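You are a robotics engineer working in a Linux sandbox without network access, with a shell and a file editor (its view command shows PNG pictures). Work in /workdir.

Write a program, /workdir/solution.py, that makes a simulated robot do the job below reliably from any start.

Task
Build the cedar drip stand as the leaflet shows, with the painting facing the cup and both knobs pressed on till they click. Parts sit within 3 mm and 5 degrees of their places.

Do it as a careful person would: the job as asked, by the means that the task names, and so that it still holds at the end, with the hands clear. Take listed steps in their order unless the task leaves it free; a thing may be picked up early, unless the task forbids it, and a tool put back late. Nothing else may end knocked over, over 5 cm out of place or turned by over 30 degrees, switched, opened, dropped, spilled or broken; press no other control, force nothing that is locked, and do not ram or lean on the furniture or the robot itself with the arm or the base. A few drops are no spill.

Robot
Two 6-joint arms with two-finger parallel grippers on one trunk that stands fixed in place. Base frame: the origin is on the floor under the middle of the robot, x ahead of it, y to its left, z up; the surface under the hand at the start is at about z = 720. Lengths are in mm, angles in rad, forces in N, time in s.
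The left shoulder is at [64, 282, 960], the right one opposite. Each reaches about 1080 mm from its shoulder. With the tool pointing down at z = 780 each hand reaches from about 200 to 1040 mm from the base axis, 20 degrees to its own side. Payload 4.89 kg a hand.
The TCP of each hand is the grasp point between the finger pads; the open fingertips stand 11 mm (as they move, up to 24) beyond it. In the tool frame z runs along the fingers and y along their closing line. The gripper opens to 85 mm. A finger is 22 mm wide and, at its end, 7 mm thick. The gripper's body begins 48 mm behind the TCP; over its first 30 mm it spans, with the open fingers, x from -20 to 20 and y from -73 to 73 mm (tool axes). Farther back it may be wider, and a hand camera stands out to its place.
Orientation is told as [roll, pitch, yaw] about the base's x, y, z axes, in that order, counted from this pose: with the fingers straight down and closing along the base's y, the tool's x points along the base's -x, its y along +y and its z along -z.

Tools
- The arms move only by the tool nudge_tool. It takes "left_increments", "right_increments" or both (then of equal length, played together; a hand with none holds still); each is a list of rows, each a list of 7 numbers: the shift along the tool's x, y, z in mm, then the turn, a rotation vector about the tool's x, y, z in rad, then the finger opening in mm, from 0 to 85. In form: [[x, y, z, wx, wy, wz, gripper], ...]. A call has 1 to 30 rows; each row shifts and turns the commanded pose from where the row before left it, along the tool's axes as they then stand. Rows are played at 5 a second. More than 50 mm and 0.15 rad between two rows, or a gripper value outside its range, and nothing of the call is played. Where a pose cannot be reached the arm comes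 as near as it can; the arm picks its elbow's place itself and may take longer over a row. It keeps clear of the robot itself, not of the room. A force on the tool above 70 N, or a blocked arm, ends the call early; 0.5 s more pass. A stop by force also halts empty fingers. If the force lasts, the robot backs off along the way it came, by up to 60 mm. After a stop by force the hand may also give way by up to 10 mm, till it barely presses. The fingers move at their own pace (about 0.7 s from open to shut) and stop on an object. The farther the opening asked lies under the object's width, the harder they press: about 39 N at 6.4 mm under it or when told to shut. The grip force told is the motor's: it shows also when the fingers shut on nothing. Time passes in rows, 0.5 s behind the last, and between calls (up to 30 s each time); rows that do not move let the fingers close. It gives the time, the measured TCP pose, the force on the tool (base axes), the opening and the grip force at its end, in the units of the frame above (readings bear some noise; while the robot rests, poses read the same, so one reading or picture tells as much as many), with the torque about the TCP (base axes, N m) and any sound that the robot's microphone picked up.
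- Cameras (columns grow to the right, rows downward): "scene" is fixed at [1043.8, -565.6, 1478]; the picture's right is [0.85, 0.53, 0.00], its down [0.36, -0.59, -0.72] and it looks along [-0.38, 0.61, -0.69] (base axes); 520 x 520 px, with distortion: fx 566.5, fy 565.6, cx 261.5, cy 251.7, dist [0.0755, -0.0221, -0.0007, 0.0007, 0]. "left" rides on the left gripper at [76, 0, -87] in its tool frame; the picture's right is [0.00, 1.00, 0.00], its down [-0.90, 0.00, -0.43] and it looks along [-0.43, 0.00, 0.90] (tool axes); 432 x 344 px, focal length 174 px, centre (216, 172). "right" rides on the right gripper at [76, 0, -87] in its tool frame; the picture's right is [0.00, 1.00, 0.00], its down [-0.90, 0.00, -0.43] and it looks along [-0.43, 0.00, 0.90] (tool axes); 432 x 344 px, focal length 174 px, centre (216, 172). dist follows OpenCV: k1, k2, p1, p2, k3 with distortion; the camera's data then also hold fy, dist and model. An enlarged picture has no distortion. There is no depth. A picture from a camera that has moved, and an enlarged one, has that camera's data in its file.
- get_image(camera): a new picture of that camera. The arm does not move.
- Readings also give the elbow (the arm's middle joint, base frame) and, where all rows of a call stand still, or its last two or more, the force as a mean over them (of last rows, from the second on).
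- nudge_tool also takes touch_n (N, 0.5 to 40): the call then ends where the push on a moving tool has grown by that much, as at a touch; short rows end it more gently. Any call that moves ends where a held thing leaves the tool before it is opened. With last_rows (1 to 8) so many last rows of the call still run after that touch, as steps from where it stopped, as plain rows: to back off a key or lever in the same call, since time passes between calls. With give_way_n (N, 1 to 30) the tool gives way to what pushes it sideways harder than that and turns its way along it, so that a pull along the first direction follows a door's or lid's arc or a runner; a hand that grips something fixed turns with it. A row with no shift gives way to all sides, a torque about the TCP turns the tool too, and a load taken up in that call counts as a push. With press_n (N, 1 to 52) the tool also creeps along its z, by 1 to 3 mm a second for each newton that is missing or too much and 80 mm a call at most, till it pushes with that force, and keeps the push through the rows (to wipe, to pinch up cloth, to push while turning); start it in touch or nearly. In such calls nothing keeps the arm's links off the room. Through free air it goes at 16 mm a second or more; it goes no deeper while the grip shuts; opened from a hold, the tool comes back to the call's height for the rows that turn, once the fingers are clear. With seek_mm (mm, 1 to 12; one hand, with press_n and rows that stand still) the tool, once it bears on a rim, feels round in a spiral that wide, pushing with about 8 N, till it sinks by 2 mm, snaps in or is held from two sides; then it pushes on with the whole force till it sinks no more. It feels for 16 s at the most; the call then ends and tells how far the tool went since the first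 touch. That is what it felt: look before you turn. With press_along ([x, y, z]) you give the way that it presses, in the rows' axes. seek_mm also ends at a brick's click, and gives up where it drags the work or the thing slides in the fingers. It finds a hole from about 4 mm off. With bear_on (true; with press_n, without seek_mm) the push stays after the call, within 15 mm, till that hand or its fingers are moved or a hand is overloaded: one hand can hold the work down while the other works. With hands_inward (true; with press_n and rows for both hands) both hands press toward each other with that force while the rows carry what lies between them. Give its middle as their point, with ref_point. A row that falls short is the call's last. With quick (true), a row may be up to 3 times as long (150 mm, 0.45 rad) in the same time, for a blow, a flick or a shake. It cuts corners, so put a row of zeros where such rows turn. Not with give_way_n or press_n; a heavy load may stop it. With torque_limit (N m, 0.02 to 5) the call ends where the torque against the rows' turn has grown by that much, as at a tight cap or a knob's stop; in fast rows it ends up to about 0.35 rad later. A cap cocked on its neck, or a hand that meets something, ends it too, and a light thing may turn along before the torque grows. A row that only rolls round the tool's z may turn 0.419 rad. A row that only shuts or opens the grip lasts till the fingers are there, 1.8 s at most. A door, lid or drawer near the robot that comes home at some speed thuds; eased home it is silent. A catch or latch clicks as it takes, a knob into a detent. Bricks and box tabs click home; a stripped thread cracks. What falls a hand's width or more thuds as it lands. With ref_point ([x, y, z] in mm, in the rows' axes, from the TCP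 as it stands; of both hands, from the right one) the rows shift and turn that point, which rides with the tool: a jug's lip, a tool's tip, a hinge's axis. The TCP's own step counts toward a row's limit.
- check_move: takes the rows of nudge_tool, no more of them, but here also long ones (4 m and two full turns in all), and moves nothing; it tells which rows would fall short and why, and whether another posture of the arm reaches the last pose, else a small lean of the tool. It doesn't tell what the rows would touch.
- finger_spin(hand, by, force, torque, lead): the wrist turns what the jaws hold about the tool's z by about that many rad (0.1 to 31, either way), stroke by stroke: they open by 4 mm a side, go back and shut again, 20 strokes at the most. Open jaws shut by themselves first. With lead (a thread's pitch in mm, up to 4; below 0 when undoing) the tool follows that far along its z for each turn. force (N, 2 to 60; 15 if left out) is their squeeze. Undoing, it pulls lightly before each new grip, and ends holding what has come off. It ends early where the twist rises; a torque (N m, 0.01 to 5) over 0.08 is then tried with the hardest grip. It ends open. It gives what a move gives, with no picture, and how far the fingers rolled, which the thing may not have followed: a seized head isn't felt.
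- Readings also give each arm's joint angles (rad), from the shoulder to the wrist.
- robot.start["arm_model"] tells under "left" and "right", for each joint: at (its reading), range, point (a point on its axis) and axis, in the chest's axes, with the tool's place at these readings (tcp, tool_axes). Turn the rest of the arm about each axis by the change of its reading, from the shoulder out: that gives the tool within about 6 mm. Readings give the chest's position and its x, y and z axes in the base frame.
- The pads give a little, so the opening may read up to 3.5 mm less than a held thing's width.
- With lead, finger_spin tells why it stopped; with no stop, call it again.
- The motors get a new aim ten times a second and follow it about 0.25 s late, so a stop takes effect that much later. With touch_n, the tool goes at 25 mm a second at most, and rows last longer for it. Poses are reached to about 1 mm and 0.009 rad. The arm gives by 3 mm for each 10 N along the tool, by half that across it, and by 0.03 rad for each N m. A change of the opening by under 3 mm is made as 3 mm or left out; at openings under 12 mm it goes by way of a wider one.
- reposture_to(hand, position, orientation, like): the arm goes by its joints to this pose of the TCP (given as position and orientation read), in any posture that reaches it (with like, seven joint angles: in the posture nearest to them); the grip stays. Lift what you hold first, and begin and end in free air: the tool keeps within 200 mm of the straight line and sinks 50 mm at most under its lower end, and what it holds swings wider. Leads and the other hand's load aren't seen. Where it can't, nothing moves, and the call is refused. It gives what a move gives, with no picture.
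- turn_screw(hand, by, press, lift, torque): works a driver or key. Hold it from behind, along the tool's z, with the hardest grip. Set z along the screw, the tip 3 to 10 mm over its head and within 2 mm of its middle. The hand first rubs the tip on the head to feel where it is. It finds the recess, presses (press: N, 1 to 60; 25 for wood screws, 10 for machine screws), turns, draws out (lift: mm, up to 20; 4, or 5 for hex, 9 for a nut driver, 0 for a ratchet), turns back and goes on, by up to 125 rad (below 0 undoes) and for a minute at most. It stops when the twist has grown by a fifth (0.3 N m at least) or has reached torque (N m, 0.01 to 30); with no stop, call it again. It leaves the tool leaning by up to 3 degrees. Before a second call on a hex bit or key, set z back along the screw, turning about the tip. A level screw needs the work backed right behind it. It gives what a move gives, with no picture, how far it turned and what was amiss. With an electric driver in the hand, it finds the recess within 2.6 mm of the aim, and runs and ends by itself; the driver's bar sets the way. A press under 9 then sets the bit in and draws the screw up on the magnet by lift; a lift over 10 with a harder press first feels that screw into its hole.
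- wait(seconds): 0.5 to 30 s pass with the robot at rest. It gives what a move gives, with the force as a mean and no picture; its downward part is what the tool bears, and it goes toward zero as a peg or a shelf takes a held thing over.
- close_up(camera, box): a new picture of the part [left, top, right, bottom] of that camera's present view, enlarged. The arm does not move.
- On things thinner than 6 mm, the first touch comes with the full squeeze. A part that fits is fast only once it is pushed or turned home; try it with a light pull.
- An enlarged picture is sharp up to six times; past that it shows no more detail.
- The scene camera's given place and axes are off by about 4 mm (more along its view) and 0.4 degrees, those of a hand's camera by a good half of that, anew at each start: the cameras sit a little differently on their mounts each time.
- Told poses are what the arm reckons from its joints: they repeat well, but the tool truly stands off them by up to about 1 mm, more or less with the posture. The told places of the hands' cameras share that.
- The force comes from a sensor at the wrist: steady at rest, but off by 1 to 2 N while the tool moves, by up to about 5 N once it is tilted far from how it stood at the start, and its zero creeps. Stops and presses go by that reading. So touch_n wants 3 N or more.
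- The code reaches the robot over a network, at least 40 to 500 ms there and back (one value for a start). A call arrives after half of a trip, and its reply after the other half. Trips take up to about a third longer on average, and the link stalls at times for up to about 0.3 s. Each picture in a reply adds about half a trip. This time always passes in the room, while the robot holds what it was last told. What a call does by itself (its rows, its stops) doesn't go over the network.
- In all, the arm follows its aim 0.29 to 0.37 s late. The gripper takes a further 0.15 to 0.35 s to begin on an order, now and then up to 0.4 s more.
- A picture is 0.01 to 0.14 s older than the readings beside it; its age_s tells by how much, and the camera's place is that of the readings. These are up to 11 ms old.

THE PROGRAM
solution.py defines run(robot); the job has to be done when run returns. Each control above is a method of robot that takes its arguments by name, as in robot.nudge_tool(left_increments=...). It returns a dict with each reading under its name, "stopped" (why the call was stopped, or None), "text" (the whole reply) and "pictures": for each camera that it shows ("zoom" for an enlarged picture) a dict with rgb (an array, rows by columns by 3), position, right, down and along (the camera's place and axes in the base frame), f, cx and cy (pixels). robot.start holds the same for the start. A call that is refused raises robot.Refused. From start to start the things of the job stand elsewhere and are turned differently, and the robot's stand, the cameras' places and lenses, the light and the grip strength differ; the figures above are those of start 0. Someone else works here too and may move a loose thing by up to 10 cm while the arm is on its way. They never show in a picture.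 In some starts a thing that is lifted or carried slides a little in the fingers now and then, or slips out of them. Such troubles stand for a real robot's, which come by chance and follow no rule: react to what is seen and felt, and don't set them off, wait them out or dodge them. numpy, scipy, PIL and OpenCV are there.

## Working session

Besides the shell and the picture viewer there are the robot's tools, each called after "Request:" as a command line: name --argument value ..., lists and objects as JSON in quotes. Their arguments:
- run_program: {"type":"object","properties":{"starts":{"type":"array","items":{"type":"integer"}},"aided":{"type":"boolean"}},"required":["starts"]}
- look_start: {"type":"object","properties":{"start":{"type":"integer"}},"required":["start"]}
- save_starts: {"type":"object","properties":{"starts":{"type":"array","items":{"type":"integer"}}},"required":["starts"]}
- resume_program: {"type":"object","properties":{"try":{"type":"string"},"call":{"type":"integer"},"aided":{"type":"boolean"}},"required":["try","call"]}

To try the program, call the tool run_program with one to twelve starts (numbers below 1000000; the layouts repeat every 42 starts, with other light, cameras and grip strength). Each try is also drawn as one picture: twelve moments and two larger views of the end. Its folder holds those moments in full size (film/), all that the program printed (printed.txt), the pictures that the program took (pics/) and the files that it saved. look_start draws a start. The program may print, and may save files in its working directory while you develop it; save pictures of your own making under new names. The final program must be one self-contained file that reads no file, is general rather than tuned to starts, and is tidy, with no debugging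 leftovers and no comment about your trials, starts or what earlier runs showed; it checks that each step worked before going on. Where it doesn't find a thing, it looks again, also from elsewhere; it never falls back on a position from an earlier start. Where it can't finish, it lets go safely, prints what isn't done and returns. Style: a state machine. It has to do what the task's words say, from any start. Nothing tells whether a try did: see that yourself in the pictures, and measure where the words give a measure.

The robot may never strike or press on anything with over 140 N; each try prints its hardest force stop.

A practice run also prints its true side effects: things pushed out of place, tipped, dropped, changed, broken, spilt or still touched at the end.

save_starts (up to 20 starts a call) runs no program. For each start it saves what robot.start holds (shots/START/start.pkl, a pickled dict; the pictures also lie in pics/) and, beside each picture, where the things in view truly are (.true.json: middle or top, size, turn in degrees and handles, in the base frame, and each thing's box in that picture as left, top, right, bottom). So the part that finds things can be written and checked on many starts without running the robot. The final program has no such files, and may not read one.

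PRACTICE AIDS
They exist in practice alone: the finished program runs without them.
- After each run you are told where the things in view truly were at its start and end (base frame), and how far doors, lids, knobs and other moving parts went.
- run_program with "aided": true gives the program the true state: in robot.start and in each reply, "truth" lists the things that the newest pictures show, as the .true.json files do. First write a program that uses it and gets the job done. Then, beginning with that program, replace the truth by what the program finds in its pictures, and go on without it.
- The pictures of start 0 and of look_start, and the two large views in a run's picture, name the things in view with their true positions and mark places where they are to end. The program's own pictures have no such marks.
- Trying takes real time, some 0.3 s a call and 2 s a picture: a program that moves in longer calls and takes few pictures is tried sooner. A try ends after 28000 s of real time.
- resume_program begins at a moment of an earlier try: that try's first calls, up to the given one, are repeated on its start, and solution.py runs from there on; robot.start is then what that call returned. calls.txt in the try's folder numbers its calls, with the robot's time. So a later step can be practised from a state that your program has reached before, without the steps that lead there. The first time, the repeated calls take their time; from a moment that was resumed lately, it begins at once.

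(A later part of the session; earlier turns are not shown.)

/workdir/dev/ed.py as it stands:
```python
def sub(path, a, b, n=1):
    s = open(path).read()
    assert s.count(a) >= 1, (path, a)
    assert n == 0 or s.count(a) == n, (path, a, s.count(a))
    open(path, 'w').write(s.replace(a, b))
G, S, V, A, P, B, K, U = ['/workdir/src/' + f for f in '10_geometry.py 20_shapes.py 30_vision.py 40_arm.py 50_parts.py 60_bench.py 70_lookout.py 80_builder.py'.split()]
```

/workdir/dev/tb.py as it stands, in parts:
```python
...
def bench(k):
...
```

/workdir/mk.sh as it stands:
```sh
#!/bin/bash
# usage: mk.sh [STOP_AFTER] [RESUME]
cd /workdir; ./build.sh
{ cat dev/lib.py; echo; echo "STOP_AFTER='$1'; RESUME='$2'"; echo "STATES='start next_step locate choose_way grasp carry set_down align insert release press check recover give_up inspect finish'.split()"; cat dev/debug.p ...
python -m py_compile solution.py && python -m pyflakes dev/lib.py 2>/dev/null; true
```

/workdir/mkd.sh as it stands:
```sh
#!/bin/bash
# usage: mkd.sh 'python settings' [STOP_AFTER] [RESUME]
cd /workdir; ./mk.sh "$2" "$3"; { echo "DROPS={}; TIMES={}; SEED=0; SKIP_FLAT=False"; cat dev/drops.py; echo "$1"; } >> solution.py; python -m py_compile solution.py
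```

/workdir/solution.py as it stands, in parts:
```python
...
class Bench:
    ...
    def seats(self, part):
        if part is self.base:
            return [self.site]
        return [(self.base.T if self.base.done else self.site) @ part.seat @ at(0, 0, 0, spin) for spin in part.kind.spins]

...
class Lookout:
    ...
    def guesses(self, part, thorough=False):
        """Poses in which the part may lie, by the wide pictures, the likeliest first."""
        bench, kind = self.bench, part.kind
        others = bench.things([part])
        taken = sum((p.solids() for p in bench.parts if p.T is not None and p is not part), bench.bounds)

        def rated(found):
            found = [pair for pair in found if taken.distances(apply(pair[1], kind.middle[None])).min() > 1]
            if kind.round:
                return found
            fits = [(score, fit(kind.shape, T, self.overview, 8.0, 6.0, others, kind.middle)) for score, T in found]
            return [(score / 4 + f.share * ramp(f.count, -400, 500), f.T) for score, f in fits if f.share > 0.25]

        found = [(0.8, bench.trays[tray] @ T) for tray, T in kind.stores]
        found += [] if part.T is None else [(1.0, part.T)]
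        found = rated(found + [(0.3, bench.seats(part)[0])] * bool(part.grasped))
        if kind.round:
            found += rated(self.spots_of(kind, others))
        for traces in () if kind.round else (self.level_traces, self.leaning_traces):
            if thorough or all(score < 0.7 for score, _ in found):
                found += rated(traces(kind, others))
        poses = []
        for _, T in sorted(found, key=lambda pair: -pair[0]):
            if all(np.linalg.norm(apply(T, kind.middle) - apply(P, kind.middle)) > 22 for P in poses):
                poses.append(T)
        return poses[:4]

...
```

```bash
cd /workdir/dev && python - <<'E'
from ed import *
sub(K, """        found = rated(found + [(0.3, bench.seats(part)[0])] * bool(part.grasped))
""", """        found = rated(found + ([(0.3, bench.seats(part)[0])] if part.grasped else []))
""")
E
cd .. && ./mkd.sh "DROPS=dict(post=.3,panel=1,cup=.8,top=.6,knob=.7,sock=.9); SKIP_FLAT=True" && cp -r src bak/src_020 && grep -n "part.grasped else" solution.py
```

```text
1727:        found = rated(found + ([(0.3, bench.seats(part)[0])] if part.grasped else []))
```

Request:
run_program --starts '[1,3,7,8,10,11]' --aided true

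```text
start 1: the program ran to its end; ended at 1536 s after 554 calls; force stops 0; side effects: none; picture: runs/021_start1/film.png
truly, at the start (base frame, mm): cedar stand base middle [719.0, 74.0, 732.0], turned 105.0 degrees; grooved post middle [714.0, -245.0, 756.0], turned 91.0 degrees; grooved post middle [713.0, -182.0, 756.0], turned 91.0 degrees; painted panel middle [641.0, -94.0, 788.0], turned -179.0 degrees; little blue cup middle [580.0, 465.0, 753.0], turned -83.0 degrees; cedar top board middle [765.0, 327.0, 747.0], turned 91.0 degrees; new coffee sock middle [605.0, 286.0, 786.0], turned -179.0 degrees; dark knob middle [738.0, -107.0, 740.0], turned -163.0 degrees; dark knob middle [852.0, 52.0, 732.0], turned -17.0 degrees; sock board middle [695.0, 326.0, 769.0], turned 91.0 degrees; post board middle [702.0, -164.0, 735.0], turned 91.0 degrees; drip stand leaflet middle [447.0, 78.0, 853.0], turned 91.0 degrees
truly, at the end (base frame, mm): cedar stand base middle [669.0, 80.0, 732.0], turned -135.0 degrees; grooved post middle [640.0, 22.0, 824.0], turned 45.0 degrees; grooved post middle [727.0, 110.0, 824.0], turned -136.0 degrees; painted panel middle [683.0, 66.0, 800.0], turned -134.0 degrees; little blue cup middle [652.0, 98.0, 769.0], turned 52.0 degrees; cedar top board middle [670.0, 80.0, 907.0], turned -134.0 degrees; new coffee sock middle [549.0, 189.0, 749.0], turned -169.0 degrees; dark knob middle [640.0, 22.0, 930.0], turned -22.0 degrees; dark knob middle [727.0, 110.0, 930.0], turned -134.0 degrees
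truly, parts that move: corn mill crank turns from 0 (shut) to 360 (open) degrees: -0 at the start, -0 to -0 on the way, -0 at the end; mailer right inner wall turns from 90 (shut) to 0 (open) degrees: 0 at the start, 0 to 0 on the way, 0 at the end; mailer right outer wall turns from 90 (shut) to 0 (open) degrees: 0 at the start, 0 to 0 on the way, 0 at the end; mailer tuck flap turns from 90 (shut) to 0 (open) degrees: -0 at the start, -0 to -0 on the way, -0 at the end
setback with the base: the fingers do not meet its top face
setback with the panel: it has slipped out of the fingers
setback with the top board: it has slipped out of the fingers
setback with the sock: it has slipped out of the fingers
setback with the sock: it is not found
setback with the sock: it is not found
setback with the sock: it is not found
setback with the sock: it is not found
ABANDONED sock
the drip stand is built

start 3: the program ran to its end; ended at 616 s after 180 calls; force stops 0; side effects: none; picture: runs/021_start3/film.png
truly, at the start (base frame, mm): cedar stand base middle [847.0, 25.0, 732.0], turned 71.0 degrees; grooved post middle [787.0, -306.0, 756.0], turned 90.0 degrees; grooved post middle [788.0, -243.0, 756.0], turned 90.0 degrees; painted panel middle [718.0, -153.0, 788.0], turned 180.0 degrees; little blue cup middle [549.0, 435.0, 749.0], turned -11.0 degrees; cedar top board middle [851.0, 266.0, 747.0], turned 90.0 degrees; new coffee sock middle [690.0, 228.0, 786.0], turned 180.0 degrees; dark knob middle [815.0, -133.0, 740.0], turned -53.0 degrees; dark knob middle [1018.0, -196.0, 732.0], turned -31.0 degrees; sock board middle [781.0, 266.0, 769.0], turned 90.0 degrees; post board middle [778.0, -224.0, 735.0], turned 90.0 degrees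; white collecting cup middle [485.0, -445.0, 745.0], turned 90.0 degrees; drip stand leaflet middle [528.0, 23.0, 853.0], turned 90.0 degrees
truly, at the end (base frame, mm): cedar stand base middle [750.0, 21.0, 732.0], turned -140.0 degrees; grooved post middle [897.0, -163.0, 740.0], turned 85.0 degrees; grooved post middle [715.0, -34.0, 824.0], turned 39.0 degrees; painted panel middle [718.0, -153.0, 788.0], turned 180.0 degrees; little blue cup middle [549.0, 435.0, 749.0], turned -11.0 degrees; cedar top board middle [851.0, 266.0, 747.0], turned 90.0 degrees; new coffee sock middle [690.0, 228.0, 786.0], turned 180.0 degrees; dark knob middle [788.0, -163.0, 740.0], turned 66.0 degrees; dark knob middle [1018.0, -196.0, 732.0], turned -31.0 degrees
setback with the second post: it has slipped out of the fingers
setback with the second post: no grasp is found for it
setback with the second post: no grasp is found for it
setback with the second post: no grasp is found for it
setback with the second post: no grasp is found for it
not done: second post, panel, cup, top board, first knob, second knob, sock

start 7: the program ran to its end; ended at 2533 s after 800 calls; force stops 0; side effects: none; picture: runs/021_start7/film.png
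truly, at the start (base frame, mm): cedar stand base middle [855.0, -55.0, 732.0], turned 163.0 degrees; grooved post middle [846.0, -392.0, 756.0], turned 90.0 degrees; grooved post middle [846.0, -329.0, 756.0], turned 90.0 degrees; painted panel middle [775.0, -240.0, 788.0], turned 180.0 degrees; little blue cup middle [783.0, 317.0, 754.0], turned -172.0 degrees; cedar top board middle [905.0, 180.0, 747.0], turned 90.0 degrees; new coffee sock middle [745.0, 141.0, 786.0], turned -180.0 degrees; dark knob middle [890.0, -240.0, 744.0], turned 90.0 degrees; dark knob middle [1037.0, -278.0, 732.0], turned -22.0 degrees; drip stand leaflet middle [584.0, -65.0, 853.0], turned 90.0 degrees; sock board middle [835.0, 180.0, 769.0], turned 90.0 degrees; white collecting cup middle [535.0, -545.0, 745.0], turned 90.0 degrees; post board middle [835.0, -310.0, 735.0], turned 90.0 degrees
truly, at the end (base frame, mm): cedar stand base middle [790.0, -65.0, 732.0], turned -172.0 degrees; grooved post middle [854.0, -76.0, 824.0], turned -172.0 degrees; grooved post middle [732.0, -93.0, 824.0], turned 9.0 degrees; painted panel middle [767.0, -181.0, 743.0], turned 180.0 degrees; little blue cup middle [960.0, 473.0, 746.0], turned -119.0 degrees; cedar top board middle [790.0, -64.0, 907.0], turned -172.0 degrees; new coffee sock middle [783.0, -17.0, 882.0], turned -172.0 degrees; dark knob middle [732.0, -93.0, 930.0], turned 35.0 degrees; dark knob middle [854.0, -76.0, 930.0], turned -163.0 degrees
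truly, parts that move: mailer back wall turns from 90 (shut) to 0 (open) degrees: -0 at the start, -0 to -0 on the way, -0 at the end; mailer left back ear turns from 90 (shut) to 0 (open) degrees: 0 at the start, 0 to 0 on the way, 0 at the end; corn mill crank turns from 0 (shut) to 360 (open) degrees: -0 at the start, -0 to -0 on the way, -0 at the end
setback with the first post: it has slipped out of the fingers
setback with the first post: it has slipped out of the fingers
setback with the panel: it has slipped out of the fingers
setback with the panel: it is not found
setback with the panel: it is not found
setback with the panel: it is not found
setback with the panel: it is not found
ABANDONED panel
setback with the cup: the left arm was stopped on its way: stopped in row 4 (left hand): the held thing left the tool; the commanded pose is now the measured one
setback with the cup: it has slipped out of the fingers
setback with the cup: no grasp is found for it
setback with the cup: no grasp is found for it
setback with the cup: no grasp is found for it
ABANDONED cup
setback with the first knob: it has slipped out of the fingers
setback with the sock: it has slipped out of the fingers
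setback with the sock: it does not sit in its place
setback with the sock: it does not sit in its place
the drip stand is built

start 8: the program ran to its end; ended at 985 s after 338 calls; force stops 0; side effects: none; picture: runs/021_start8/film.png
truly, at the start (base frame, mm): cedar stand base middle [788.0, -53.0, 732.0], turned 91.0 degrees; grooved post middle [825.0, -360.0, 756.0], turned 91.0 degrees; grooved post middle [823.0, -297.0, 756.0], turned 91.0 degrees; painted panel middle [751.0, -209.0, 788.0], turned -179.0 degrees; little blue cup middle [557.0, 332.0, 749.0], turned 32.0 degrees; cedar top board middle [873.0, 213.0, 747.0], turned 91.0 degrees; new coffee sock middle [713.0, 171.0, 786.0], turned -179.0 degrees; dark knob middle [858.0, -186.0, 740.0], turned -14.0 degrees; dark knob middle [945.0, -92.0, 732.0], turned 70.0 degrees; white collecting cup middle [485.0, -495.0, 745.0], turned 90.0 degrees; sock board middle [803.0, 212.0, 769.0], turned 91.0 degrees; drip stand leaflet middle [556.0, -38.0, 853.0], turned 91.0 degrees
truly, at the end (base frame, mm): cedar stand base middle [816.0, -58.0, 732.0], turned -121.0 degrees; grooved post middle [868.0, -12.0, 825.0], turned -121.0 degrees; grooved post middle [803.0, -131.0, 829.0], turned 58.0 degrees; painted panel middle [785.0, -50.0, 776.0], turned 159.0 degrees; little blue cup middle [686.0, 416.0, 749.0], turned 56.0 degrees; cedar top board middle [873.0, 214.0, 747.0], turned 91.0 degrees; new coffee sock middle [714.0, 172.0, 786.0], turned -179.0 degrees; dark knob middle [859.0, -200.0, 740.0], turned -87.0 degrees; dark knob middle [945.0, -92.0, 732.0], turned 70.0 degrees
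truly, parts that move: corn mill crank turns from 0 (shut) to 360 (open) degrees: -0 at the start, -0 to -0 on the way, -0 at the end; mailer back wall turns from 90 (shut) to 0 (open) degrees: -0 at the start, -0 to -0 on the way, -0 at the end
setback with the first post: it has slipped out of the fingers
setback with the panel: it has slipped out of the fingers
ABANDONED panel
setback with the cup: it has slipped out of the fingers
setback with the cup: the left arm falls short of its aim
setback with the cup: the stand is not where it was
setback with the cup: the stand is not where it was
setback with the cup: the stand is not where it was
setback with the cup: the stand is not where it was
setback with the cup: the stand is not where it was
not done: cup, top board, first knob, second knob, sock

start 10: the program ran to its end; ended at 2006 s after 715 calls; force stops 1, the hardest at 87 N; side effects: none; picture: runs/021_start10/film.png
truly, at the start (base frame, mm): cedar stand base middle [691.0, -24.0, 732.0], turned 11.0 degrees; grooved post middle [695.0, -342.0, 756.0], turned 90.0 degrees; grooved post middle [695.0, -279.0, 756.0], turned 90.0 degrees; painted panel middle [625.0, -190.0, 788.0], turned 180.0 degrees; little blue cup middle [568.0, 326.0, 757.0], turned -102.0 degrees; cedar top board middle [755.0, 230.0, 747.0], turned 90.0 degrees; new coffee sock middle [595.0, 191.0, 786.0], turned 180.0 degrees; dark knob middle [759.0, -225.0, 740.0], turned -16.0 degrees; dark knob middle [912.0, -179.0, 732.0], turned -14.0 degrees; drip stand leaflet middle [434.0, -15.0, 853.0], turned 90.0 degrees; post board middle [685.0, -260.0, 735.0], turned 90.0 degrees; sock board middle [685.0, 230.0, 769.0], turned 90.0 degrees
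truly, at the end (base frame, mm): cedar stand base middle [655.0, -16.0, 732.0], turned -139.0 degrees; grooved post middle [715.0, 9.0, 824.0], turned -140.0 degrees; grooved post middle [621.0, -71.0, 824.0], turned 40.0 degrees; painted panel middle [798.0, -164.0, 731.0], turned 93.0 degrees; little blue cup middle [639.0, 1.0, 769.0], turned -153.0 degrees; cedar top board middle [655.0, -16.0, 907.0], turned -140.0 degrees; new coffee sock middle [623.0, 21.0, 880.0], turned -139.0 degrees; dark knob middle [761.0, -232.0, 740.0], turned 79.0 degrees; dark knob middle [915.0, -195.0, 736.0], turned 43.0 degrees
truly, parts that move: corn mill crank turns from 0 (shut) to 360 (open) degrees: -0 at the start, -0 to -0 on the way, -0 at the end
setback with the panel: it has slipped out of the fingers
setback with the panel: it is not found
ABANDONED panel
setback with the cup: no grasp is found for it
setback with the cup: it has slipped out of the fingers
setback with the cup: the right arm was stopped on its way: stopped in row 26 (right hand): the force on the tool passed its limit at 87 N (the readings are from after the stop); the commanded pose is now the measured one
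setback with the first knob: it has slipped out of the fingers
setback with the first knob: the fingers meet something on their way to it
setback with the first knob: the fingers meet something on their way to it
setback with the first knob: the fingers meet something on their way to it
setback with the first knob: the fingers meet something on their way to it
ABANDONED first knob
setback with the second knob: it has slipped out of the fingers
setback with the second knob: no grasp is found for it
setback with the second knob: no grasp is found for it
setback with the second knob: no grasp is found for it
setback with the second knob: no grasp is found for it
ABANDONED second knob
setback with the sock: it has slipped out of the fingers
setback with the sock: it does not sit in its place
setback with the sock: the right arm finds no free way
the drip stand is built

start 11: the program ran to its end; ended at 1452 s after 528 calls; force stops 0; side effects: none; picture: runs/021_start11/film.png
truly, at the start (base frame, mm): cedar stand base middle [790.0, 36.0, 732.0], turned 90.0 degrees; grooved post middle [779.0, -299.0, 756.0], turned 92.0 degrees; grooved post middle [777.0, -236.0, 756.0], turned 92.0 degrees; painted panel middle [703.0, -150.0, 788.0], turned -178.0 degrees; little blue cup middle [539.0, 467.0, 749.0], turned 173.0 degrees; cedar top board middle [816.0, 275.0, 747.0], turned 92.0 degrees; new coffee sock middle [657.0, 229.0, 786.0], turned -178.0 degrees; dark knob middle [790.0, -167.0, 740.0], turned -113.0 degrees; dark knob middle [838.0, -82.0, 733.0], turned 53.0 degrees; sock board middle [746.0, 272.0, 769.0], turned 92.0 degrees; drip stand leaflet middle [505.0, 17.0, 853.0], turned 92.0 degrees; post board middle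 [766.0, -218.0, 735.0], turned 92.0 degrees; white collecting cup middle [435.0, -445.0, 745.0], turned 90.0 degrees
truly, at the end (base frame, mm): cedar stand base middle [727.0, 27.0, 732.0], turned -139.0 degrees; grooved post middle [787.0, 53.0, 825.0], turned -140.0 degrees; grooved post middle [693.0, -28.0, 825.0], turned 41.0 degrees; painted panel middle [874.0, -24.0, 735.0], turned -56.0 degrees; little blue cup middle [712.0, 45.0, 769.0], turned 115.0 degrees; cedar top board middle [727.0, 28.0, 907.0], turned -139.0 degrees; new coffee sock middle [695.0, 64.0, 882.0], turned -136.0 degrees; dark knob middle [693.0, -28.0, 930.0], turned -128.0 degrees; dark knob middle [836.0, -81.0, 733.0], turned 67.0 degrees
truly, parts that move: mailer back wall turns from 90 (shut) to 0 (open) degrees: -0 at the start, -0 to -0 on the way, -0 at the end; mailer right outer wall turns from 90 (shut) to 0 (open) degrees: 0 at the start, 0 to 0 on the way, 0 at the end; corn mill crank turns from 0 (shut) to 360 (open) degrees: -0 at the start, -0 to -0 on the way, -0 at the end
setback with the panel: it has slipped out of the fingers
ABANDONED panel
setback with the cup: it has slipped out of the fingers
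setback with the top board: it has slipped out of the fingers
setback with the first knob: it has slipped out of the fingers
setback with the first knob: no grasp is found for it
setback with the first knob: no grasp is found for it
setback with the first knob: no grasp is found for it
setback with the first knob: no grasp is found for it
ABANDONED first knob
setback with the sock: it has slipped out of the fingers
the drip stand is built
```

```bash
cd /workdir && for k in 1 3 7 8 10 11; do echo "#### $k"; grep -E "HARNESS|SETBACK|TRUE|ABANDONED|^    at |^    plan" runs/021_start$k/log.txt | cut -c1-150 | awk 'BEGIN{p=0} /HARNESS|SETBACK/{p=6} p>0{print; p--}' | head -70; done | head -260
```

```text
#### 1
!! SETBACK the fingers do not meet its top face
    at [657.   87.1 739.9] yaw 104.8 z [-0.  0.  1.]
    plan left cost 0.00 final True mating False grasp [  0. -24.  20.] z [-0. -0. -1.] x [-1.  0.  0.] goal [668.5  80.7 740. ] yaw -133.9 z [0. 0. 1.
    at [ 796.8 -180.9  756.8] yaw 91.4 z [-1.   -0.03  0.01]
    plan right cost 0.78 final True mating True grasp [ -0. -18. 116.] z [ 0.    0.72 -0.69] x [0.   0.69 0.72] goal [726.2 111.1 740. ] yaw -134.2 z 
      TRUE grooved post [713.0, -183.0, 756.0] 91.0 90
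   HARNESS opens at row 1 of 7
!! SETBACK it has slipped out of the fingers
    at [640.5 -94.4 728.1] yaw -179.2 z [ 0.   -0.05  1.  ]
    plan left cost 0.00 final True mating True grasp [  0.   0. 120.] z [ 0.  0. -1.] x [-1.  0.  0.] goal [683.6  67.  740. ] yaw -134.2 z [0. 0. 1.]
    at [580.7 458.  725.2] yaw -0.0 z [-0.    0.22  0.97]
    plan left cost 0.00 final True mating True grasp [ 2.  0. 58.] z [-0.26  0.   -0.97] x [-0.97  0.    0.26] goal [651.4  97.7 740. ] yaw 135.8 z [0
      TRUE little blue cup [580.0, 464.0, 753.0] -83.0 13
   HARNESS opens at row 15 of 30
!! SETBACK it has slipped out of the fingers
    at [725.  218.2 779.7] yaw 35.6 z [ 0.44 -0.36  0.82]
    plan left cost 0.00 final True mating True grasp [ 0. 39. 17.] z [ 0.  0. -1.] x [-1.  0.  0.] goal [669.   80.8 900. ] yaw -134.3 z [0. 0. 1.]
      TRUE cedar stand base [669.0, 80.0, 732.0] -135.0 0
      TRUE grooved post [727.0, 110.0, 824.0] -136.0 0
      TRUE painted panel [682.0, 66.0, 800.0] -135.0 0
   HARNESS opens at row 13 of 18
!! SETBACK it has slipped out of the fingers
!! SETBACK it is not found
!! SETBACK it is not found
!! SETBACK it is not found
!! SETBACK it is not found
ABANDONED sock None
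#### 3
   HARNESS opens at row 20 of 30
!! SETBACK it has slipped out of the fingers
    at [905.5 -78.5 740.2] yaw 165.3 z [-0.1  -0.99  0.  ]
!! SETBACK no grasp is found for it
    at [905.8 -79.2 740. ] yaw 150.5 z [-0.11 -0.99  0.  ]
!! SETBACK no grasp is found for it
    at [905.3 -78.9 740.4] yaw 161.3 z [-0.1  -0.99  0.  ]
!! SETBACK no grasp is found for it
    at [905.5 -79.5 741.3] yaw 169.3 z [-0.1  -0.99  0.  ]
!! SETBACK no grasp is found for it
#### 7
   HARNESS opens at row 2 of 9
!! SETBACK it has slipped out of the fingers
    at [ 928.9 -397.   755.9] yaw 87.4 z [-1.    0.05  0.  ]
    plan right cost 2.11 final False mating True grasp [ -0. -18. 116.] z [ 0.    0.72 -0.69] x [0.   0.69 0.72] goal [731.3 -95.1 740. ] yaw 8.4 z [0
      TRUE grooved post [844.0, -392.0, 756.0] 88.0 90
!! SETBACK it has slipped out of the fingers
      TRUE grooved post [837.0, -388.0, 756.0] 85.0 90
    at [ 921.  -397.9  756.4] yaw 84.4 z [-0.99  0.1  -0.  ]
    plan right cost 2.39 final False mating True grasp [ -0. -19. 115.] z [ 0.    0.82 -0.57] x [0.   0.57 0.82] goal [731.3 -95.1 740. ] yaw 8.4 z [0
      TRUE grooved post [731.0, -93.0, 825.0] 9.0 0
      TRUE grooved post [732.0, -93.0, 824.0] 9.0 0
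   HARNESS opens at row 0 of 15
!! SETBACK it has slipped out of the fingers
!! SETBACK it is not found
!! SETBACK it is not found
!! SETBACK it is not found
!! SETBACK it is not found
ABANDONED panel None
    at [782.5 309.6 725.7] yaw 0.0 z [0.01 0.25 0.97]
    plan left cost 0.00 final True mating True grasp [ 0.  2. 58.] z [-0.   -0.26 -0.97] x [-0.   -0.97  0.26] goal [786.1 -41.6 740. ] yaw 8.4 z [0. 
!! SETBACK the left arm was stopped on its way: stopped in row 4 (left hand): the held thing left the tool; the commanded pose is now the measured one
      TRUE little blue cup [847.0, 368.0, 746.0] -57.0 87
    at [823.9 349.9 745.7] yaw 127.6 z [0.79 0.61 0.09]
    plan left cost 4.50 final False mating False grasp [-3. 10. 44.] z [ 0.26 -0.97 -0.  ] x [-0.  0. -1.] goal [655.1 392.  744.7] yaw 90.0 z [ 1.   
   HARNESS opens at row 2 of 23
!! SETBACK it has slipped out of the fingers
    at [931.9 482.7 743.9] yaw 69.9 z [ 0.94 -0.34  0.09]
!! SETBACK no grasp is found for it
    at [932.  481.6 745.4] yaw 70.3 z [ 0.94 -0.34  0.07]
!! SETBACK no grasp is found for it
    at [931.8 483.  743.6] yaw 70.6 z [ 0.94 -0.33  0.08]
!! SETBACK no grasp is found for it
ABANDONED cup [931.8 483.  743.6] yaw 70.6 z [ 0.94 -0.33  0.08]
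    at [905.8 180.1 740.6] yaw 90.0 z [-0. -0.  1.]
    plan left cost 0.43 final True mating True grasp [ 58. -24.  18.] z [ 0.  0. -1.] x [-0.  1.  0.] goal [789.6 -65.3 900. ] yaw -171.6 z [0. 0. 1.]
      TRUE cedar top board [905.0, 179.0, 747.0] 90.0 0
      TRUE cedar top board [790.0, -64.0, 907.0] -172.0 0
   HARNESS opens at row 2 of 7
!! SETBACK it has slipped out of the fingers
    at [1048.  -267.2  730. ] yaw -36.3 z [-0.59 -0.8   0.11]
    plan right cost 1.26 final True mating True grasp [ 0. 14. 30.] z [-0.   -0.77 -0.64] x [-0.   -0.64  0.77] goal [854.5 -77.3 914. ] yaw 128.6 z [
      TRUE dark knob [1038.0, -278.0, 732.0] -22.0 84
      TRUE dark knob [855.0, -76.0, 931.0] -163.0 0
      TRUE dark knob [855.0, -75.0, 931.0] -163.0 0
   HARNESS opens at row 3 of 9
!! SETBACK it has slipped out of the fingers
    at [747.6 112.9 817.3] yaw -173.1 z [ 0.02 -0.02  1.  ]
    plan left cost 0.35 final True mating True grasp [  0. -70.  21.] z [ 0.  0. -1.] x [0. 1. 0.] goal [787.9 -43.1 914. ] yaw -171.7 z [0. 0. 1.]
      TRUE new coffee sock [745.0, 138.0, 786.0] -174.0 0
      TRUE cedar top board [790.0, -64.0, 907.0] -172.0 1
      TRUE new coffee sock [781.0, -17.0, 882.0] -169.0 1
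!! SETBACK it does not sit in its place
    at [787.2 -42.5 912.9] yaw -168.4 z [-0.    0.01  1.  ]
    plan left cost 0.09 final True mating True grasp [  5. -72.  24.] z [ 0.01 -0.03 -1.  ] x [-0.06  1.   -0.03] goal [788.6 -41.7 914. ] yaw -172.3 
!! SETBACK it does not sit in its place
    at [786.7 -43.2 912.8] yaw -168.7 z [ 0.02 -0.01  1.  ]
    plan left cost 0.27 final True mating True grasp [  0. -70.  21.] z [ 0.  0. -1.] x [0. 1. 0.] goal [788.1 -42.  914. ] yaw -172.0 z [0. 0. 1.]
      TRUE new coffee sock [782.0, -17.0, 882.0] -169.0 1
      TRUE new coffee sock [783.0, -17.0, 882.0] -172.0 1
#### 8
   HARNESS opens at row 2 of 9
!! SETBACK it has slipped out of the fingers
    at [ 904.9 -294.9  757.3] yaw 91.5 z [-1.   -0.03 -0.  ]
    plan right cost 2.26 final True mating True grasp [ -0. -12. 138.] z [ 0.    0.94 -0.34] x [0.   0.34 0.94] goal [739.1 -84.9 740. ] yaw 36.1 z [0
      TRUE grooved post [739.0, -84.0, 824.0] 36.0 0
    at [ 909.4 -356.3  757. ] yaw 91.4 z [-1.   -0.03 -0.  ]
    plan right cost 0.28 final True mating True grasp [ -0. -10. 116.] z [ 0.    0.72 -0.69] x [0.   0.69 0.72] goal [838.6 -11.6 740. ] yaw -144.3 z 
   HARNESS opens at row 16 of 23
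!! SETBACK it has slipped out of the fingers
    at [ 718.8 -399.5  724. ] yaw 1.4 z [-0.02  1.   -0.01]
ABANDONED panel [ 718.8 -399.5  724. ] yaw 1.4 z [-0.02  1.   -0.01]
    at [556.4 332.  719.9] yaw -0.0 z [-0. -0.  1.]
    plan left cost 0.00 final True mating True grasp [ 2.  0. 58.] z [-0.26  0.   -0.97] x [-0.97  0.    0.26] goal [762.1 -11.5 740. ] yaw 125.7 z [0
   HARNESS opens at row 1 of 8
!! SETBACK it has slipped out of the fingers
    at [564.5 330.2 719.3] yaw -0.0 z [-0.01  0.    1.  ]
    plan left cost 0.00 final True mating True grasp [ 2.  0. 58.] z [-0.26  0.   -0.97] x [-0.97  0.    0.26] goal [762.1 -11.5 740. ] yaw 125.7 z [0
!! SETBACK the left arm falls short of its aim
    at [884.7  17.7 739.3] yaw -132.9 z [0. 0. 1.]
    plan left cost 1.34 final False mating False grasp [ 2.  0. 58.] z [-0.25 -0.01 -0.97] x [-0.97  0.    0.25] goal [684. 416. 720.] yaw 30.0 z [0. 
    at [682.6 416.1 719.3] yaw 0.0 z [ 0.01 -0.01  1.  ]
    plan left cost 0.04 final True mating True grasp [ 1.  1. 58.] z [-0.22 -0.13 -0.97] x [-0.84 -0.48  0.26] goal [810.6  -0.9 740. ] yaw 109.0 z [0
!! SETBACK the stand is not where it was
!! SETBACK the stand is not where it was
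!! SETBACK the stand is not where it was
      TRUE little blue cup [685.0, 416.0, 749.0] 56.0 0
    at [684.7 415.8 719.3] yaw 0.0 z [0. 0. 1.]
    plan left cost 0.09 final True mating True grasp [ 1.  1. 58.] z [-0.22 -0.13 -0.97] x [ 0.84  0.48 -0.26] goal [795.6 -43.3 740. ] yaw 119.4 z [0
!! SETBACK the stand is not where it was
!! SETBACK the stand is not where it was
#### 10
   HARNESS opens at row 5 of 18
!! SETBACK it has slipped out of the fingers
!! SETBACK it is not found
    at [ 586.3 -379.9  724.5] yaw 0.1 z [-0.    1.   -0.07]
ABANDONED panel [ 586.3 -379.9  724.5] yaw 0.1 z [-0.    1.   -0.07]
    at [ 442.  -204.6  737.4] yaw 96.0 z [ 0.99  0.1  -0.05]
!! SETBACK no grasp is found for it
    at [567.3 326.3 728.6] yaw 0.0 z [0.01 0.   1.  ]
    plan left cost 0.00 final True mating True grasp [ 1.  1. 58.] z [-0.22 -0.13 -0.97] x [-0.84 -0.48  0.26] goal [639.9   2.6 740. ] yaw 100.7 z [0
   HARNESS opens at row 2 of 30
!! SETBACK it has slipped out of the fingers
    at [569.8 323.1 752.1] yaw 89.8 z [ 1.   -0.    0.06]
    plan left cost 0.87 final True mating True grasp [ 0.  3. 57.] z [-0.   -0.5  -0.87] x [ 0.    0.87 -0.5 ] goal [639.9   2.6 740. ] yaw 25.7 z [0.
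      TRUE little blue cup [600.0, 323.0, 754.0] -90.0 88
!! SETBACK the right arm was stopped on its way: stopped in row 26 (right hand): the force on the tool passed its limit at 87 N (the readings are from
    at [754.6 230.3 740.6] yaw 89.9 z [0. 0. 1.]
    plan left cost 0.09 final True mating True grasp [ 0. 39. 17.] z [ 0.  0. -1.] x [-1.  0.  0.] goal [654.5 -15.2 900. ] yaw -139.3 z [0. 0. 1.]
      TRUE cedar top board [756.0, 230.0, 747.0] 90.0 0
      TRUE cedar top board [655.0, -16.0, 907.0] -140.0 0
    at [ 916.5 -163.1  731.1] yaw -16.3 z [-0.28 -0.95  0.11]
   HARNESS opens at row 3 of 30
!! SETBACK it has slipped out of the fingers
    at [ 777.7 -229.6  738.7] yaw -86.9 z [-0.99 -0.05  0.11]
    plan right cost 2.65 final True mating True grasp [-5. 19. 28.] z [ 0.23 -0.85 -0.47] x [ 0.12 -0.45  0.88] goal [715.9   9.4 914. ] yaw 175.5 z [
      TRUE painted panel [795.0, -162.0, 731.0] 93.0 90
!! SETBACK the fingers meet something on their way to it
    at [ 777.4 -229.6  738.6] yaw -86.4 z [-0.99 -0.06  0.11]
    plan right cost 2.66 final True mating True grasp [-5. 19. 28.] z [ 0.23 -0.85 -0.47] x [ 0.12 -0.45  0.88] goal [715.9   9.4 914. ] yaw 175.5 z [
      TRUE painted panel [796.0, -163.0, 731.0] 93.0 90
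!! SETBACK the fingers meet something on their way to it
    at [ 777.7 -229.9  738.7] yaw -86.8 z [-0.99 -0.06  0.11]
    plan right cost 2.65 final True mating True grasp [-5. 19. 28.] z [ 0.23 -0.85 -0.47] x [ 0.12 -0.45  0.88] goal [715.9   9.4 914. ] yaw 175.5 z [
      TRUE painted panel [798.0, -163.0, 731.0] 93.0 90
!! SETBACK the fingers meet something on their way to it
      TRUE painted panel [797.0, -163.0, 731.0] 93.0 90
    at [ 777.4 -229.6  738.4] yaw -86.9 z [-0.99 -0.05  0.11]
    plan right cost 2.67 final True mating True grasp [-5. 19. 28.] z [ 0.23 -0.85 -0.47] x [ 0.12 -0.45  0.88] goal [715.9   9.4 914. ] yaw 175.5 z [
      TRUE painted panel [798.0, -164.0, 731.0] 93.0 90
      TRUE dark knob [761.0, -231.0, 740.0] 79.0 84
!! SETBACK the fingers meet something on their way to it
ABANDONED first knob [ 777.4 -229.6  738.4] yaw -86.9 z [-0.99 -0.05  0.11]
      TRUE dark knob [761.0, -232.0, 740.0] 79.0 86
    at [ 883.3 -259.9  730.8] yaw 155.1 z [0.42 0.9  0.11]
    plan right cost 1.66 final True mating True grasp [ 0. 16. 22.] z [-0.   -0.97 -0.26] x [-0.   -0.26  0.97] goal [621.6 -71.1 914. ] yaw -139.5 z 
      TRUE dark knob [890.0, -246.0, 732.0] 170.0 84
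   HARNESS opens at row 2 of 7
!! SETBACK it has slipped out of the fingers
      TRUE dark knob [915.0, -195.0, 735.0] 44.0 157
    at [ 915.4 -189.   751.4] yaw 180.0 z [ 0.01 -0.39 -0.92]
!! SETBACK no grasp is found for it
    at [ 915.3 -188.   750.1] yaw 180.0 z [ 0.02 -0.38 -0.92]
!! SETBACK no grasp is found for it
    at [ 915.2 -188.8  751. ] yaw 180.0 z [ 0.02 -0.4  -0.92]
!! SETBACK no grasp is found for it
    at [ 914.9 -189.   751.3] yaw 180.0 z [ 0.04 -0.37 -0.93]
!! SETBACK no grasp is found for it
ABANDONED second knob [ 914.9 -189.   751.3] yaw 180.0 z [ 0.04 -0.37 -0.93]
    at [595.3 165.3 817.3] yaw -179.7 z [-0.03 -0.01  1.  ]
    plan left cost 0.17 final True mating True grasp [  0. -70.  21.] z [ 0.  0. -1.] x [0. 1. 0.] goal [640.2   2.6 914. ] yaw -139.5 z [0. 0. 1.]
      TRUE new coffee sock [595.0, 191.0, 786.0] -179.0 0
   HARNESS opens at row 4 of 17
!! SETBACK it has slipped out of the fingers
    at [595.8 163.  817. ] yaw 105.2 z [-0.01 -0.03  1.  ]
    plan left cost 0.43 final True mating True grasp [  0. -70.  21.] z [ 0.  0. -1.] x [0. 1. 0.] goal [640.2   2.6 914. ] yaw -139.5 z [0. 0. 1.]
      TRUE dark knob [915.0, -195.0, 735.0] 43.0 157
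!! SETBACK it does not sit in its place
    at [638.4   2.2 911.6] yaw -138.5 z [0.02 0.   1.  ]
    plan left cost 0.43 final True mating True grasp [  0. -70.  21.] z [ 0.  0. -1.] x [0. 1. 0.] goal [640.2   2.6 914. ] yaw -139.5 z [0. 0. 1.]
!! SETBACK the right arm finds no free way
    at [638.1   2.9 912.8] yaw -138.9 z [-0.02 -0.01  1.  ]
#### 11
   HARNESS opens at row 6 of 14
!! SETBACK it has slipped out of the fingers
    at [825.6 -56.9 748. ] yaw -56.4 z [ 0.82  0.54 -0.2 ]
ABANDONED panel [825.6 -56.9 748. ] yaw -56.4 z [ 0.82  0.54 -0.2 ]
    at [538.5 468.  720.2] yaw 0.0 z [ 0.   -0.01  1.  ]
    plan left cost 0.00 final True mating True grasp [ 2.  0. 58.] z [-0.26  0.   -0.97] x [-0.97  0.    0.26] goal [711.1  46.4 740. ] yaw 130.9 z [0
   HARNESS opens at row 14 of 30
!! SETBACK it has slipped out of the fingers
    at [648.9 367.8 752.6] yaw 93.2 z [1.   0.06 0.05]
    plan left cost 2.28 final False mating False grasp [ 2.  7. 50.] z [-0.2  -0.74 -0.64] x [-0.17 -0.62  0.77] goal [684. 488. 720.] yaw 150.0 z [0.
      TRUE little blue cup [677.0, 369.0, 754.0] 103.0 87
      TRUE little blue cup [691.0, 494.0, 749.0] -137.0 0
      TRUE little blue cup [741.0, 538.0, 749.0] -136.0 0
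   HARNESS opens at row 6 of 30
!! SETBACK it has slipped out of the fingers
    at [780.3 276.4 739.1] yaw 90.0 z [0.   0.01 1.  ]
    plan left cost 0.56 final True mating True grasp [ 58. -24.  18.] z [ 0.  0. -1.] x [-0.  1.  0.] goal [727.4  27.5 900. ] yaw -139.2 z [0. 0. 1.]
      TRUE cedar top board [779.0, 277.0, 747.0] 89.0 0
      TRUE new coffee sock [658.0, 229.0, 786.0] -178.0 0
      TRUE sock board [747.0, 272.0, 769.0] 92.0 0
   HARNESS opens at row 2 of 7
!! SETBACK it has slipped out of the fingers
    at [834.6 -95.7 741.5] yaw 169.6 z [ 0.17  0.9  -0.41]
!! SETBACK no grasp is found for it
    at [834.2 -95.8 741.4] yaw 170.2 z [ 0.15  0.89 -0.42]
!! SETBACK no grasp is found for it
    at [834.5 -95.9 741.4] yaw 170.3 z [ 0.15  0.9  -0.41]
!! SETBACK no grasp is found for it
    at [835.  -96.5 742.2] yaw 169.2 z [ 0.17  0.89 -0.42]
!! SETBACK no grasp is found for it
ABANDONED first knob [835.  -96.5 742.2] yaw 169.2 z [ 0.17  0.89 -0.42]
    at [ 824.4 -127.   749.6] yaw -4.0 z [-0.06 -0.91 -0.4 ]
    plan right cost 1.06 final True mating True grasp [ 0. 14. 30.] z [-0.   -0.77 -0.64] x [ 0.    0.64 -0.77] goal [693.8 -28.8 914. ] yaw 25.8 z [0
      TRUE dark knob [822.0, -141.0, 741.0] 165.0 114
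      TRUE grooved post [694.0, -28.0, 824.0] 41.0 0
   HARNESS opens at row 2 of 14
!! SETBACK it has slipped out of the fingers
    at [658.1 206.  816.7] yaw -169.4 z [-0.03 -0.03  1.  ]
    plan left cost 0.17 final True mating True grasp [  0. -70.  21.] z [ 0.  0. -1.] x [0. 1. 0.] goal [711.2  45.9 914. ] yaw -139.1 z [0. 0. 1.]
      TRUE new coffee sock [653.0, 231.0, 786.0] -170.0 0
      TRUE new coffee sock [695.0, 64.0, 882.0] -136.0 1
```

View /workdir/runs/021_start8/film.png

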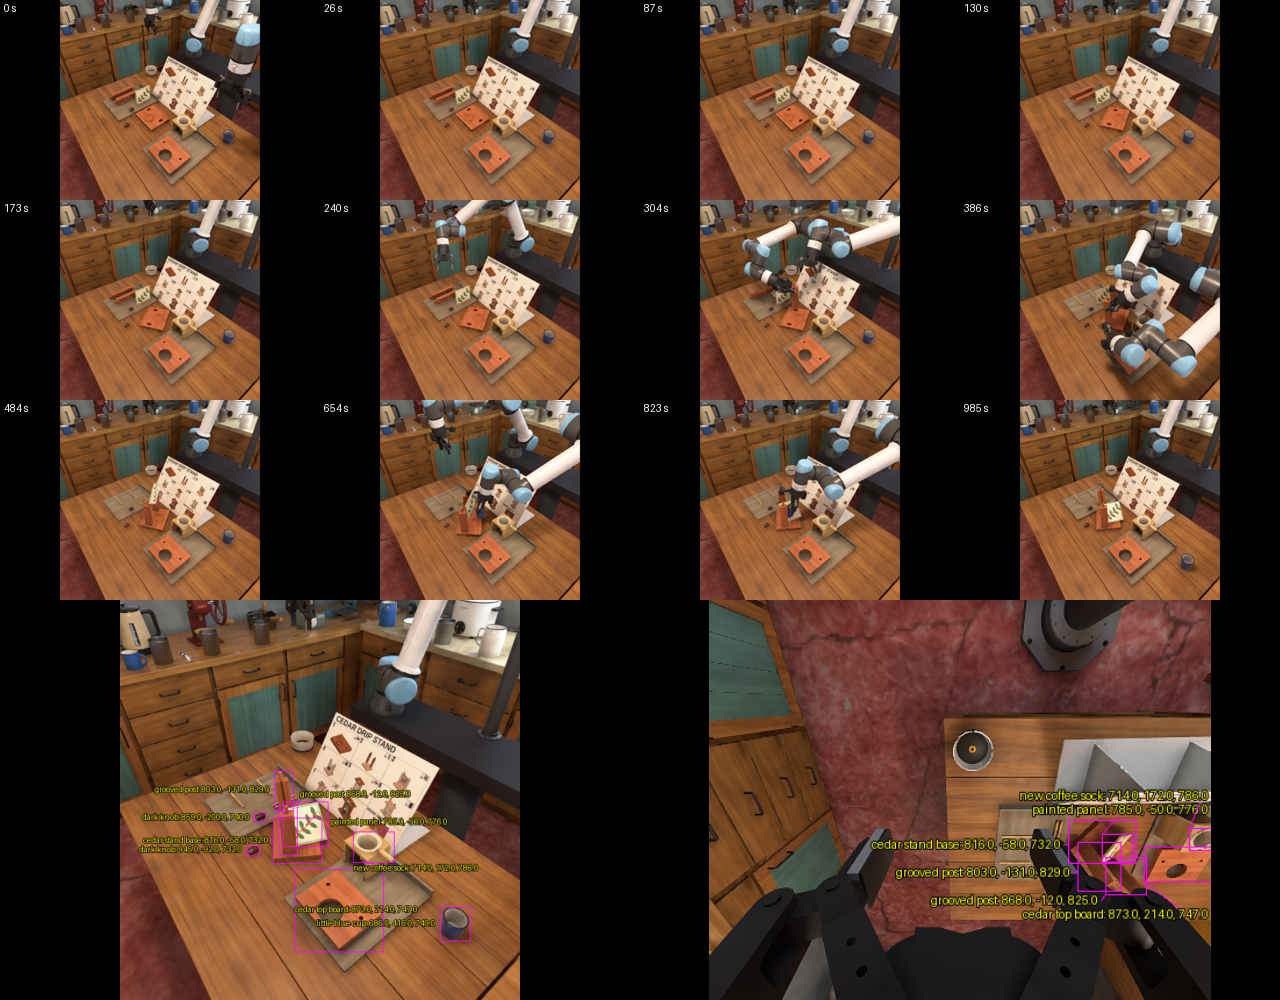

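```bash
cd /workdir/runs && for d in $(ls -d 0*_start* | grep -v "^02[01]"); do if [ -f $d/log.txt ]; then n=$(grep -cE "slipped out|left the tool" $d/log.txt); last=$(grep -E "^== " $d/log.txt | tail -1); echo "$d slips=$n  $last"; grep -B1 -E "^!! SETBACK.*(slipped out|left the tool)" $d/log.txt | cut -c1-190 | grep -v "^--"; fi; done | tail -120
```

```text
008_start1 slips=0  == give_up [second knob] call 299 cpu 118
009_start0 slips=0  == finish [] call 497 cpu 163
009_start13 slips=0  == release [panel] call 304 cpu 142
009_start2 slips=0  == release [panel] call 375 cpu 116
009_start3 slips=0  == finish [] call 455 cpu 179
009_start6 slips=0  == release [panel] call 668 cpu 209
009_start7 slips=2  == release [sock] call 669 cpu 250
  273 t=692.8 nudge r n=30 {'touch_n': 6.0} p=[801.8 -85.6 937.5] F=[0.2 0.3 0.3] o=0.0 stopped in row 5 (right hand): the held thing left the tool; the commanded pose is now the measured on
!! SETBACK it has slipped out of the fingers
010_start2 slips=0  == align [panel] call 130 cpu 3
011_start2 slips=0  == align [panel] call 130 cpu 3
013_start13 slips=0  
018_start13 slips=4  == give_up [panel] call 339 cpu 251
  36 t=106.0 nudge r n=27  p=[ 596.8 -198.6  917.6] F=[0.3 0.9 0.5] o=12.9 stopped in row 6 (right hand): the held thing left the tool; the commanded pose is now the measured one {'heard': '
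!! SETBACK the right arm was stopped on its way: stopped in row 6 (right hand): the held thing left the tool; the commanded pose is now the measured one
  153 t=440.1 nudge r n=22  p=[ 586.1 -293.2  966.1] F=[1.  0.6 0.3] o=0.0 stopped in row 5 (right hand): the held thing left the tool; the commanded pose is now the measured one 
!! SETBACK the right arm was stopped on its way: stopped in row 5 (right hand): the held thing left the tool; the commanded pose is now the measured one
018_start2 slips=0  == finish [] call 462 cpu 246
018_start4 slips=0  == finish [] call 408 cpu 213
018_start5 slips=2  == give_up [second knob] call 465 cpu 249
  290 t=781.7 nudge r n=30  p=[ 636.2 -215.2  957.9] F=[-0.2 -0.2  0.6] o=12.4 stopped in row 17 (right hand): the held thing left the tool; the commanded pose is now the measured one {'hear
!! SETBACK the right arm was stopped on its way: stopped in row 17 (right hand): the held thing left the tool; the commanded pose is now the measured one
018_start6 slips=0  == finish [] call 398 cpu 212
018_start7 slips=4  == give_up [cup] call 464 cpu 350
  37 t=112.9 nudge r n=19  p=[844.4 -60.5 766.5] F=[-0.3  1.5  0. ] o=52.8 stopped in row 10 (right hand): the held thing left the tool; the commanded pose is now the measured one 
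!! SETBACK the right arm was stopped on its way: stopped in row 10 (right hand): the held thing left the tool; the commanded pose is now the measured one
  67 t=220.5 nudge r n=17  p=[847.4 -56.8 778.9] F=[0.1 1.4 0.5] o=52.8 stopped in row 5 (right hand): the held thing left the tool; the commanded pose is now the measured one 
!! SETBACK the right arm was stopped on its way: stopped in row 5 (right hand): the held thing left the tool; the commanded pose is now the measured one
019_start6 slips=0  == locate [panel] call 94 cpu 19
```

```bash
cd /workdir/dev && cat vf.py rb.py t8.py h1.py ortho.py util.py | head -150; ls ../runs/021_start1/*.pkl | grep -v fit | xargs -n1 basename | tr '\n' ' '
```

```text
from util import *
import sys
def unpack(d):
    T=d['T']; v=View(dict(along=T[:3,2],down=T[:3,1],position=T[:3,3],f=d['f'],cx=d['centre'][0],cy=d['centre'][1],rgb=d['rgb']),d['tint'])
    v.screens=Solids(*d['screens']); return v
def loadfit(run,n):
    d=pickle.load(open(glob.glob(f'/workdir/runs/{run}*/fit{n:03d}.pkl')[0],'rb'))
    d['views']=[unpack(v) for v in d['views']]; d['screens']=Solids(*d['screens'])
    if d['name']=='stand':
        s=Shape('cedar',4.); s.samples,s.lathes=d['shape'][:2]; s.solids=Solids(*d['shape'][2]); s.screens=Solids(*d['shape'][3]); d['shape']=s
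    else: d['shape']=KINDS[d['name']].shape
    return d
if __name__=='__main__':
    ims=[]
    for n in map(int,sys.argv[2:]):
        d=loadfit(sys.argv[1],n)
        for v in d['views']:
            im=overlay(v,[(d['shape'],d['found'])],1,d['screens']); cv2.putText(im,f"{n} {d['share']:.2f}",(4,14),0,.5,(255,255,255)); ims.append(cv2.resize(im,(int(im.shape[1]*400/im.shape[0]),400),interpolation=cv2.INTER_AREA))
    sheet(ims,min(len(ims),4))
"""rebuild a Builder from a snapshot"""
from vf import *
class Fake:
    Refused=RuntimeError
    def __init__(s,start): s.start=start
def rebuild(run,call):
    s=pickle.load(open(f'/workdir/runs/{run}/{call if isinstance(call,str) else "snap%d"%call}.pkl','rb'))
    b=Builder(Fake(s['start'])); be=b.bench
    be.parts[:]=[p for p in be.parts if p.name in s.get('names',[p.name])]
    for p,(T,done,seat) in zip(be.parts,s['parts']): p.T,p.done,p.seat=T,done,seat
    be.fixtures,be.bounds,be.middle,be.trays,be.bare_wood,be.site=Solids(*s['fixtures']),Solids(*s['bounds']),s['middle'],s['trays'],s['bare'],s['site']
    b.lookout.table=s['table']
    for a,v in zip(be.arms,s['arms']): a.mount,a.tint,a.aim,a.grip,a.calibrated=v
    return b
from ortho import *
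import time,os,re
def snaps(run): return sorted(int(re.findall(r'\d+',f)[0]) for f in os.listdir(f'/workdir/runs/{run}') if f.startswith('snap'))
def parked(run,call=None):
    b=rebuild(run,call or snaps(run)[0])
    for a in b.bench.arms:
        a.aim=a.kinematics.chain(a.park)[0]; a.readings[a.name+'_opening']=85.; a.grip=85.
    return b
if __name__=='__main__':
    b=parked('018_start7'); be=b.bench
    for p in be.parts: print(p.name,show(p.T))
    for site in be.sites():
        t=time.time(); print(show(site)[:40],round(be.rehearse(site,8),2),round(time.time()-t,1))
from t8 import *
import sys
def test(run,snap,n,idx,missed=True):
    b=parked(run,snap); be=b.bench; b.lookout.overview=vs=loadviews(run,n)
    part=be.parts[idx]; part.T=None; part.missed=missed; kind=part.kind
    t=time.time(); g=b.lookout.guesses(part); print(run,part.name,f'{time.time()-t:.1f}s')
    for T in g:
        q=fit(kind.shape,T,vs,1.,1.,be.things([part]),kind.middle,tries=0); print('  ',apply(T,kind.middle),T[2,:3],round(q.share,2),q.count)
    return [overlay(v,[(kind.shape,T) for T in g[:1]],1) for v in vs]
if __name__=='__main__':
    ims=test('018_start13',snaps('018_start13')[-1],4,3)[3:]
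    print(snaps('009_start13'))
    ims+=test('009_start13',snaps('009_start13')[-1],2,1)[3:]
    for i in (0,1,3,5,8): test('018_start6',snaps('018_start6')[0],1,i,False)
    sheet(ims,3)
from rb import *
def loadviews(run,n): return [unpack(v) for v in pickle.load(open(f'/workdir/runs/{run}/survey{n}.pkl','rb'))]
if __name__=='__main__':
    b=rebuild('009_start7',621); vs=loadviews('009_start7',7); tray=b.bench.trays[1]
    g=np.stack(np.meshgrid(np.arange(-170,170,.5),np.arange(130,-130,-.5)),-1)
    ims=[]
    for v in vs[:3]:
        P=apply(tray,np.insert(g,2,12,-1)); im=sample(v.rgb,v.project(P)[0]).astype(np.uint8).copy()
        for x in range(-150,151,50): cv2.putText(im,str(x),(int((x+170)*2),12),0,.4,(255,255,255)); cv2.line(im,(int((x+170)*2),0),(int((x+170)*2),520),(0,255,255),1) if x in(0,50,100) else None
        for y in range(-100,101,50): cv2.putText(im,str(y),(0,int((130-y)*2)),0,.4,(255,255,255)); cv2.line(im,(0,int((130-y)*2)),(680,int((130-y)*2)),(0,255,255),1) if abs(y)==50 else None
        ims.append(im)
    sheet(ims,3)
import pickle,numpy as np,cv2,glob,json
from lib import *
np.set_printoptions(suppress=True,precision=2,linewidth=180)
def load(f): return View(pickle.load(open(f,'rb'))['pic'])
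def overlay(view,items,k=2,screens=None):
    im=cv2.resize(np.clip(view.rgb,0,255).astype(np.uint8),None,fx=k,fy=k,interpolation=cv2.INTER_CUBIC)
    for shape,T in items:
        s=shape.outline(apply(inv(T),view.eye)); P=apply(T,s[:,0]); P=P[view.shows(P)]
        if screens is not None: P=P[~screens.hide(view.eye,P,-.8)]
        for u in view.project(P)[0]:
            c=((u+.5)*k-.5); cv2.circle(im,(int(c[0]*16),int(c[1]*16)),14,(0,255,255),-1,cv2.LINE_AA,4)
    return im
def sheet(ims,n,out='/workdir/pics/m.png'):
    h=max(i.shape[0] for i in ims);w=max(i.shape[1] for i in ims)
    W=np.zeros((h*((len(ims)+n-1)//n),w*n,3),np.uint8)
    for i,im in enumerate(ims): W[h*(i//n):h*(i//n)+im.shape[0],w*(i%n):w*(i%n)+im.shape[1]]=im
    cv2.imwrite(out,W[...,::-1])
def show(T): return f'{T[:3,3]} yaw {yaw_of(T):.2f} z {T[:3,2]*100}'
def residuals(shape,T,view,reach=2):
    t=Traces(shape,T,view,reach,np.zeros(3),Solids())
    o,w=t.match(np.zeros(6),.8); d=o/t.scale
    groups={}
    for s,dd,ww in zip(t.samples,d,w):
        if ww<.1: continue
        p,tn=s[0],s[1]
        if abs(abs(tn).max()-1)<1e-6: key=('L',)+tuple(np.round(np.where(abs(tn)>.5,999,p),1))+tuple(np.round(s[3],1)+0)
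        else: key=('C',round(p[2],1),round(float(s[3][2]),1),int(np.sign(np.cross(s[1],s[3])[2])),int(np.sign(p[0]))*(abs(p[0])>45))
        groups.setdefault(key,[]).append(dd)
    for k,v in groups.items():
        if len(v)>3: print('    ',' '.join(str(x) for x in k).replace('999.0','*'),len(v),f'inward {np.median(v):.2f} sd {np.std(v):.2f}')
snap108.pkl snap145.pkl snap176.pkl snap221.pkl snap24.pkl snap253.pkl snap283.pkl snap320.pkl snap360.pkl snap403.pkl snap432.pkl snap464.pkl snap48.pkl snap499.pkl snap534.pkl snap549.pkl snap74.pkl survey1.pkl survey2.pkl survey3.pkl survey4.pkl survey5.pkl survey6.pkl survey7.pkl survey8.pkl way112.pkl way151.pkl way180.pkl way226.pkl way257.pkl way28.pkl way287.pkl way324.pkl way367.pkl way407.pkl way55.pkl way79.pkl 
```

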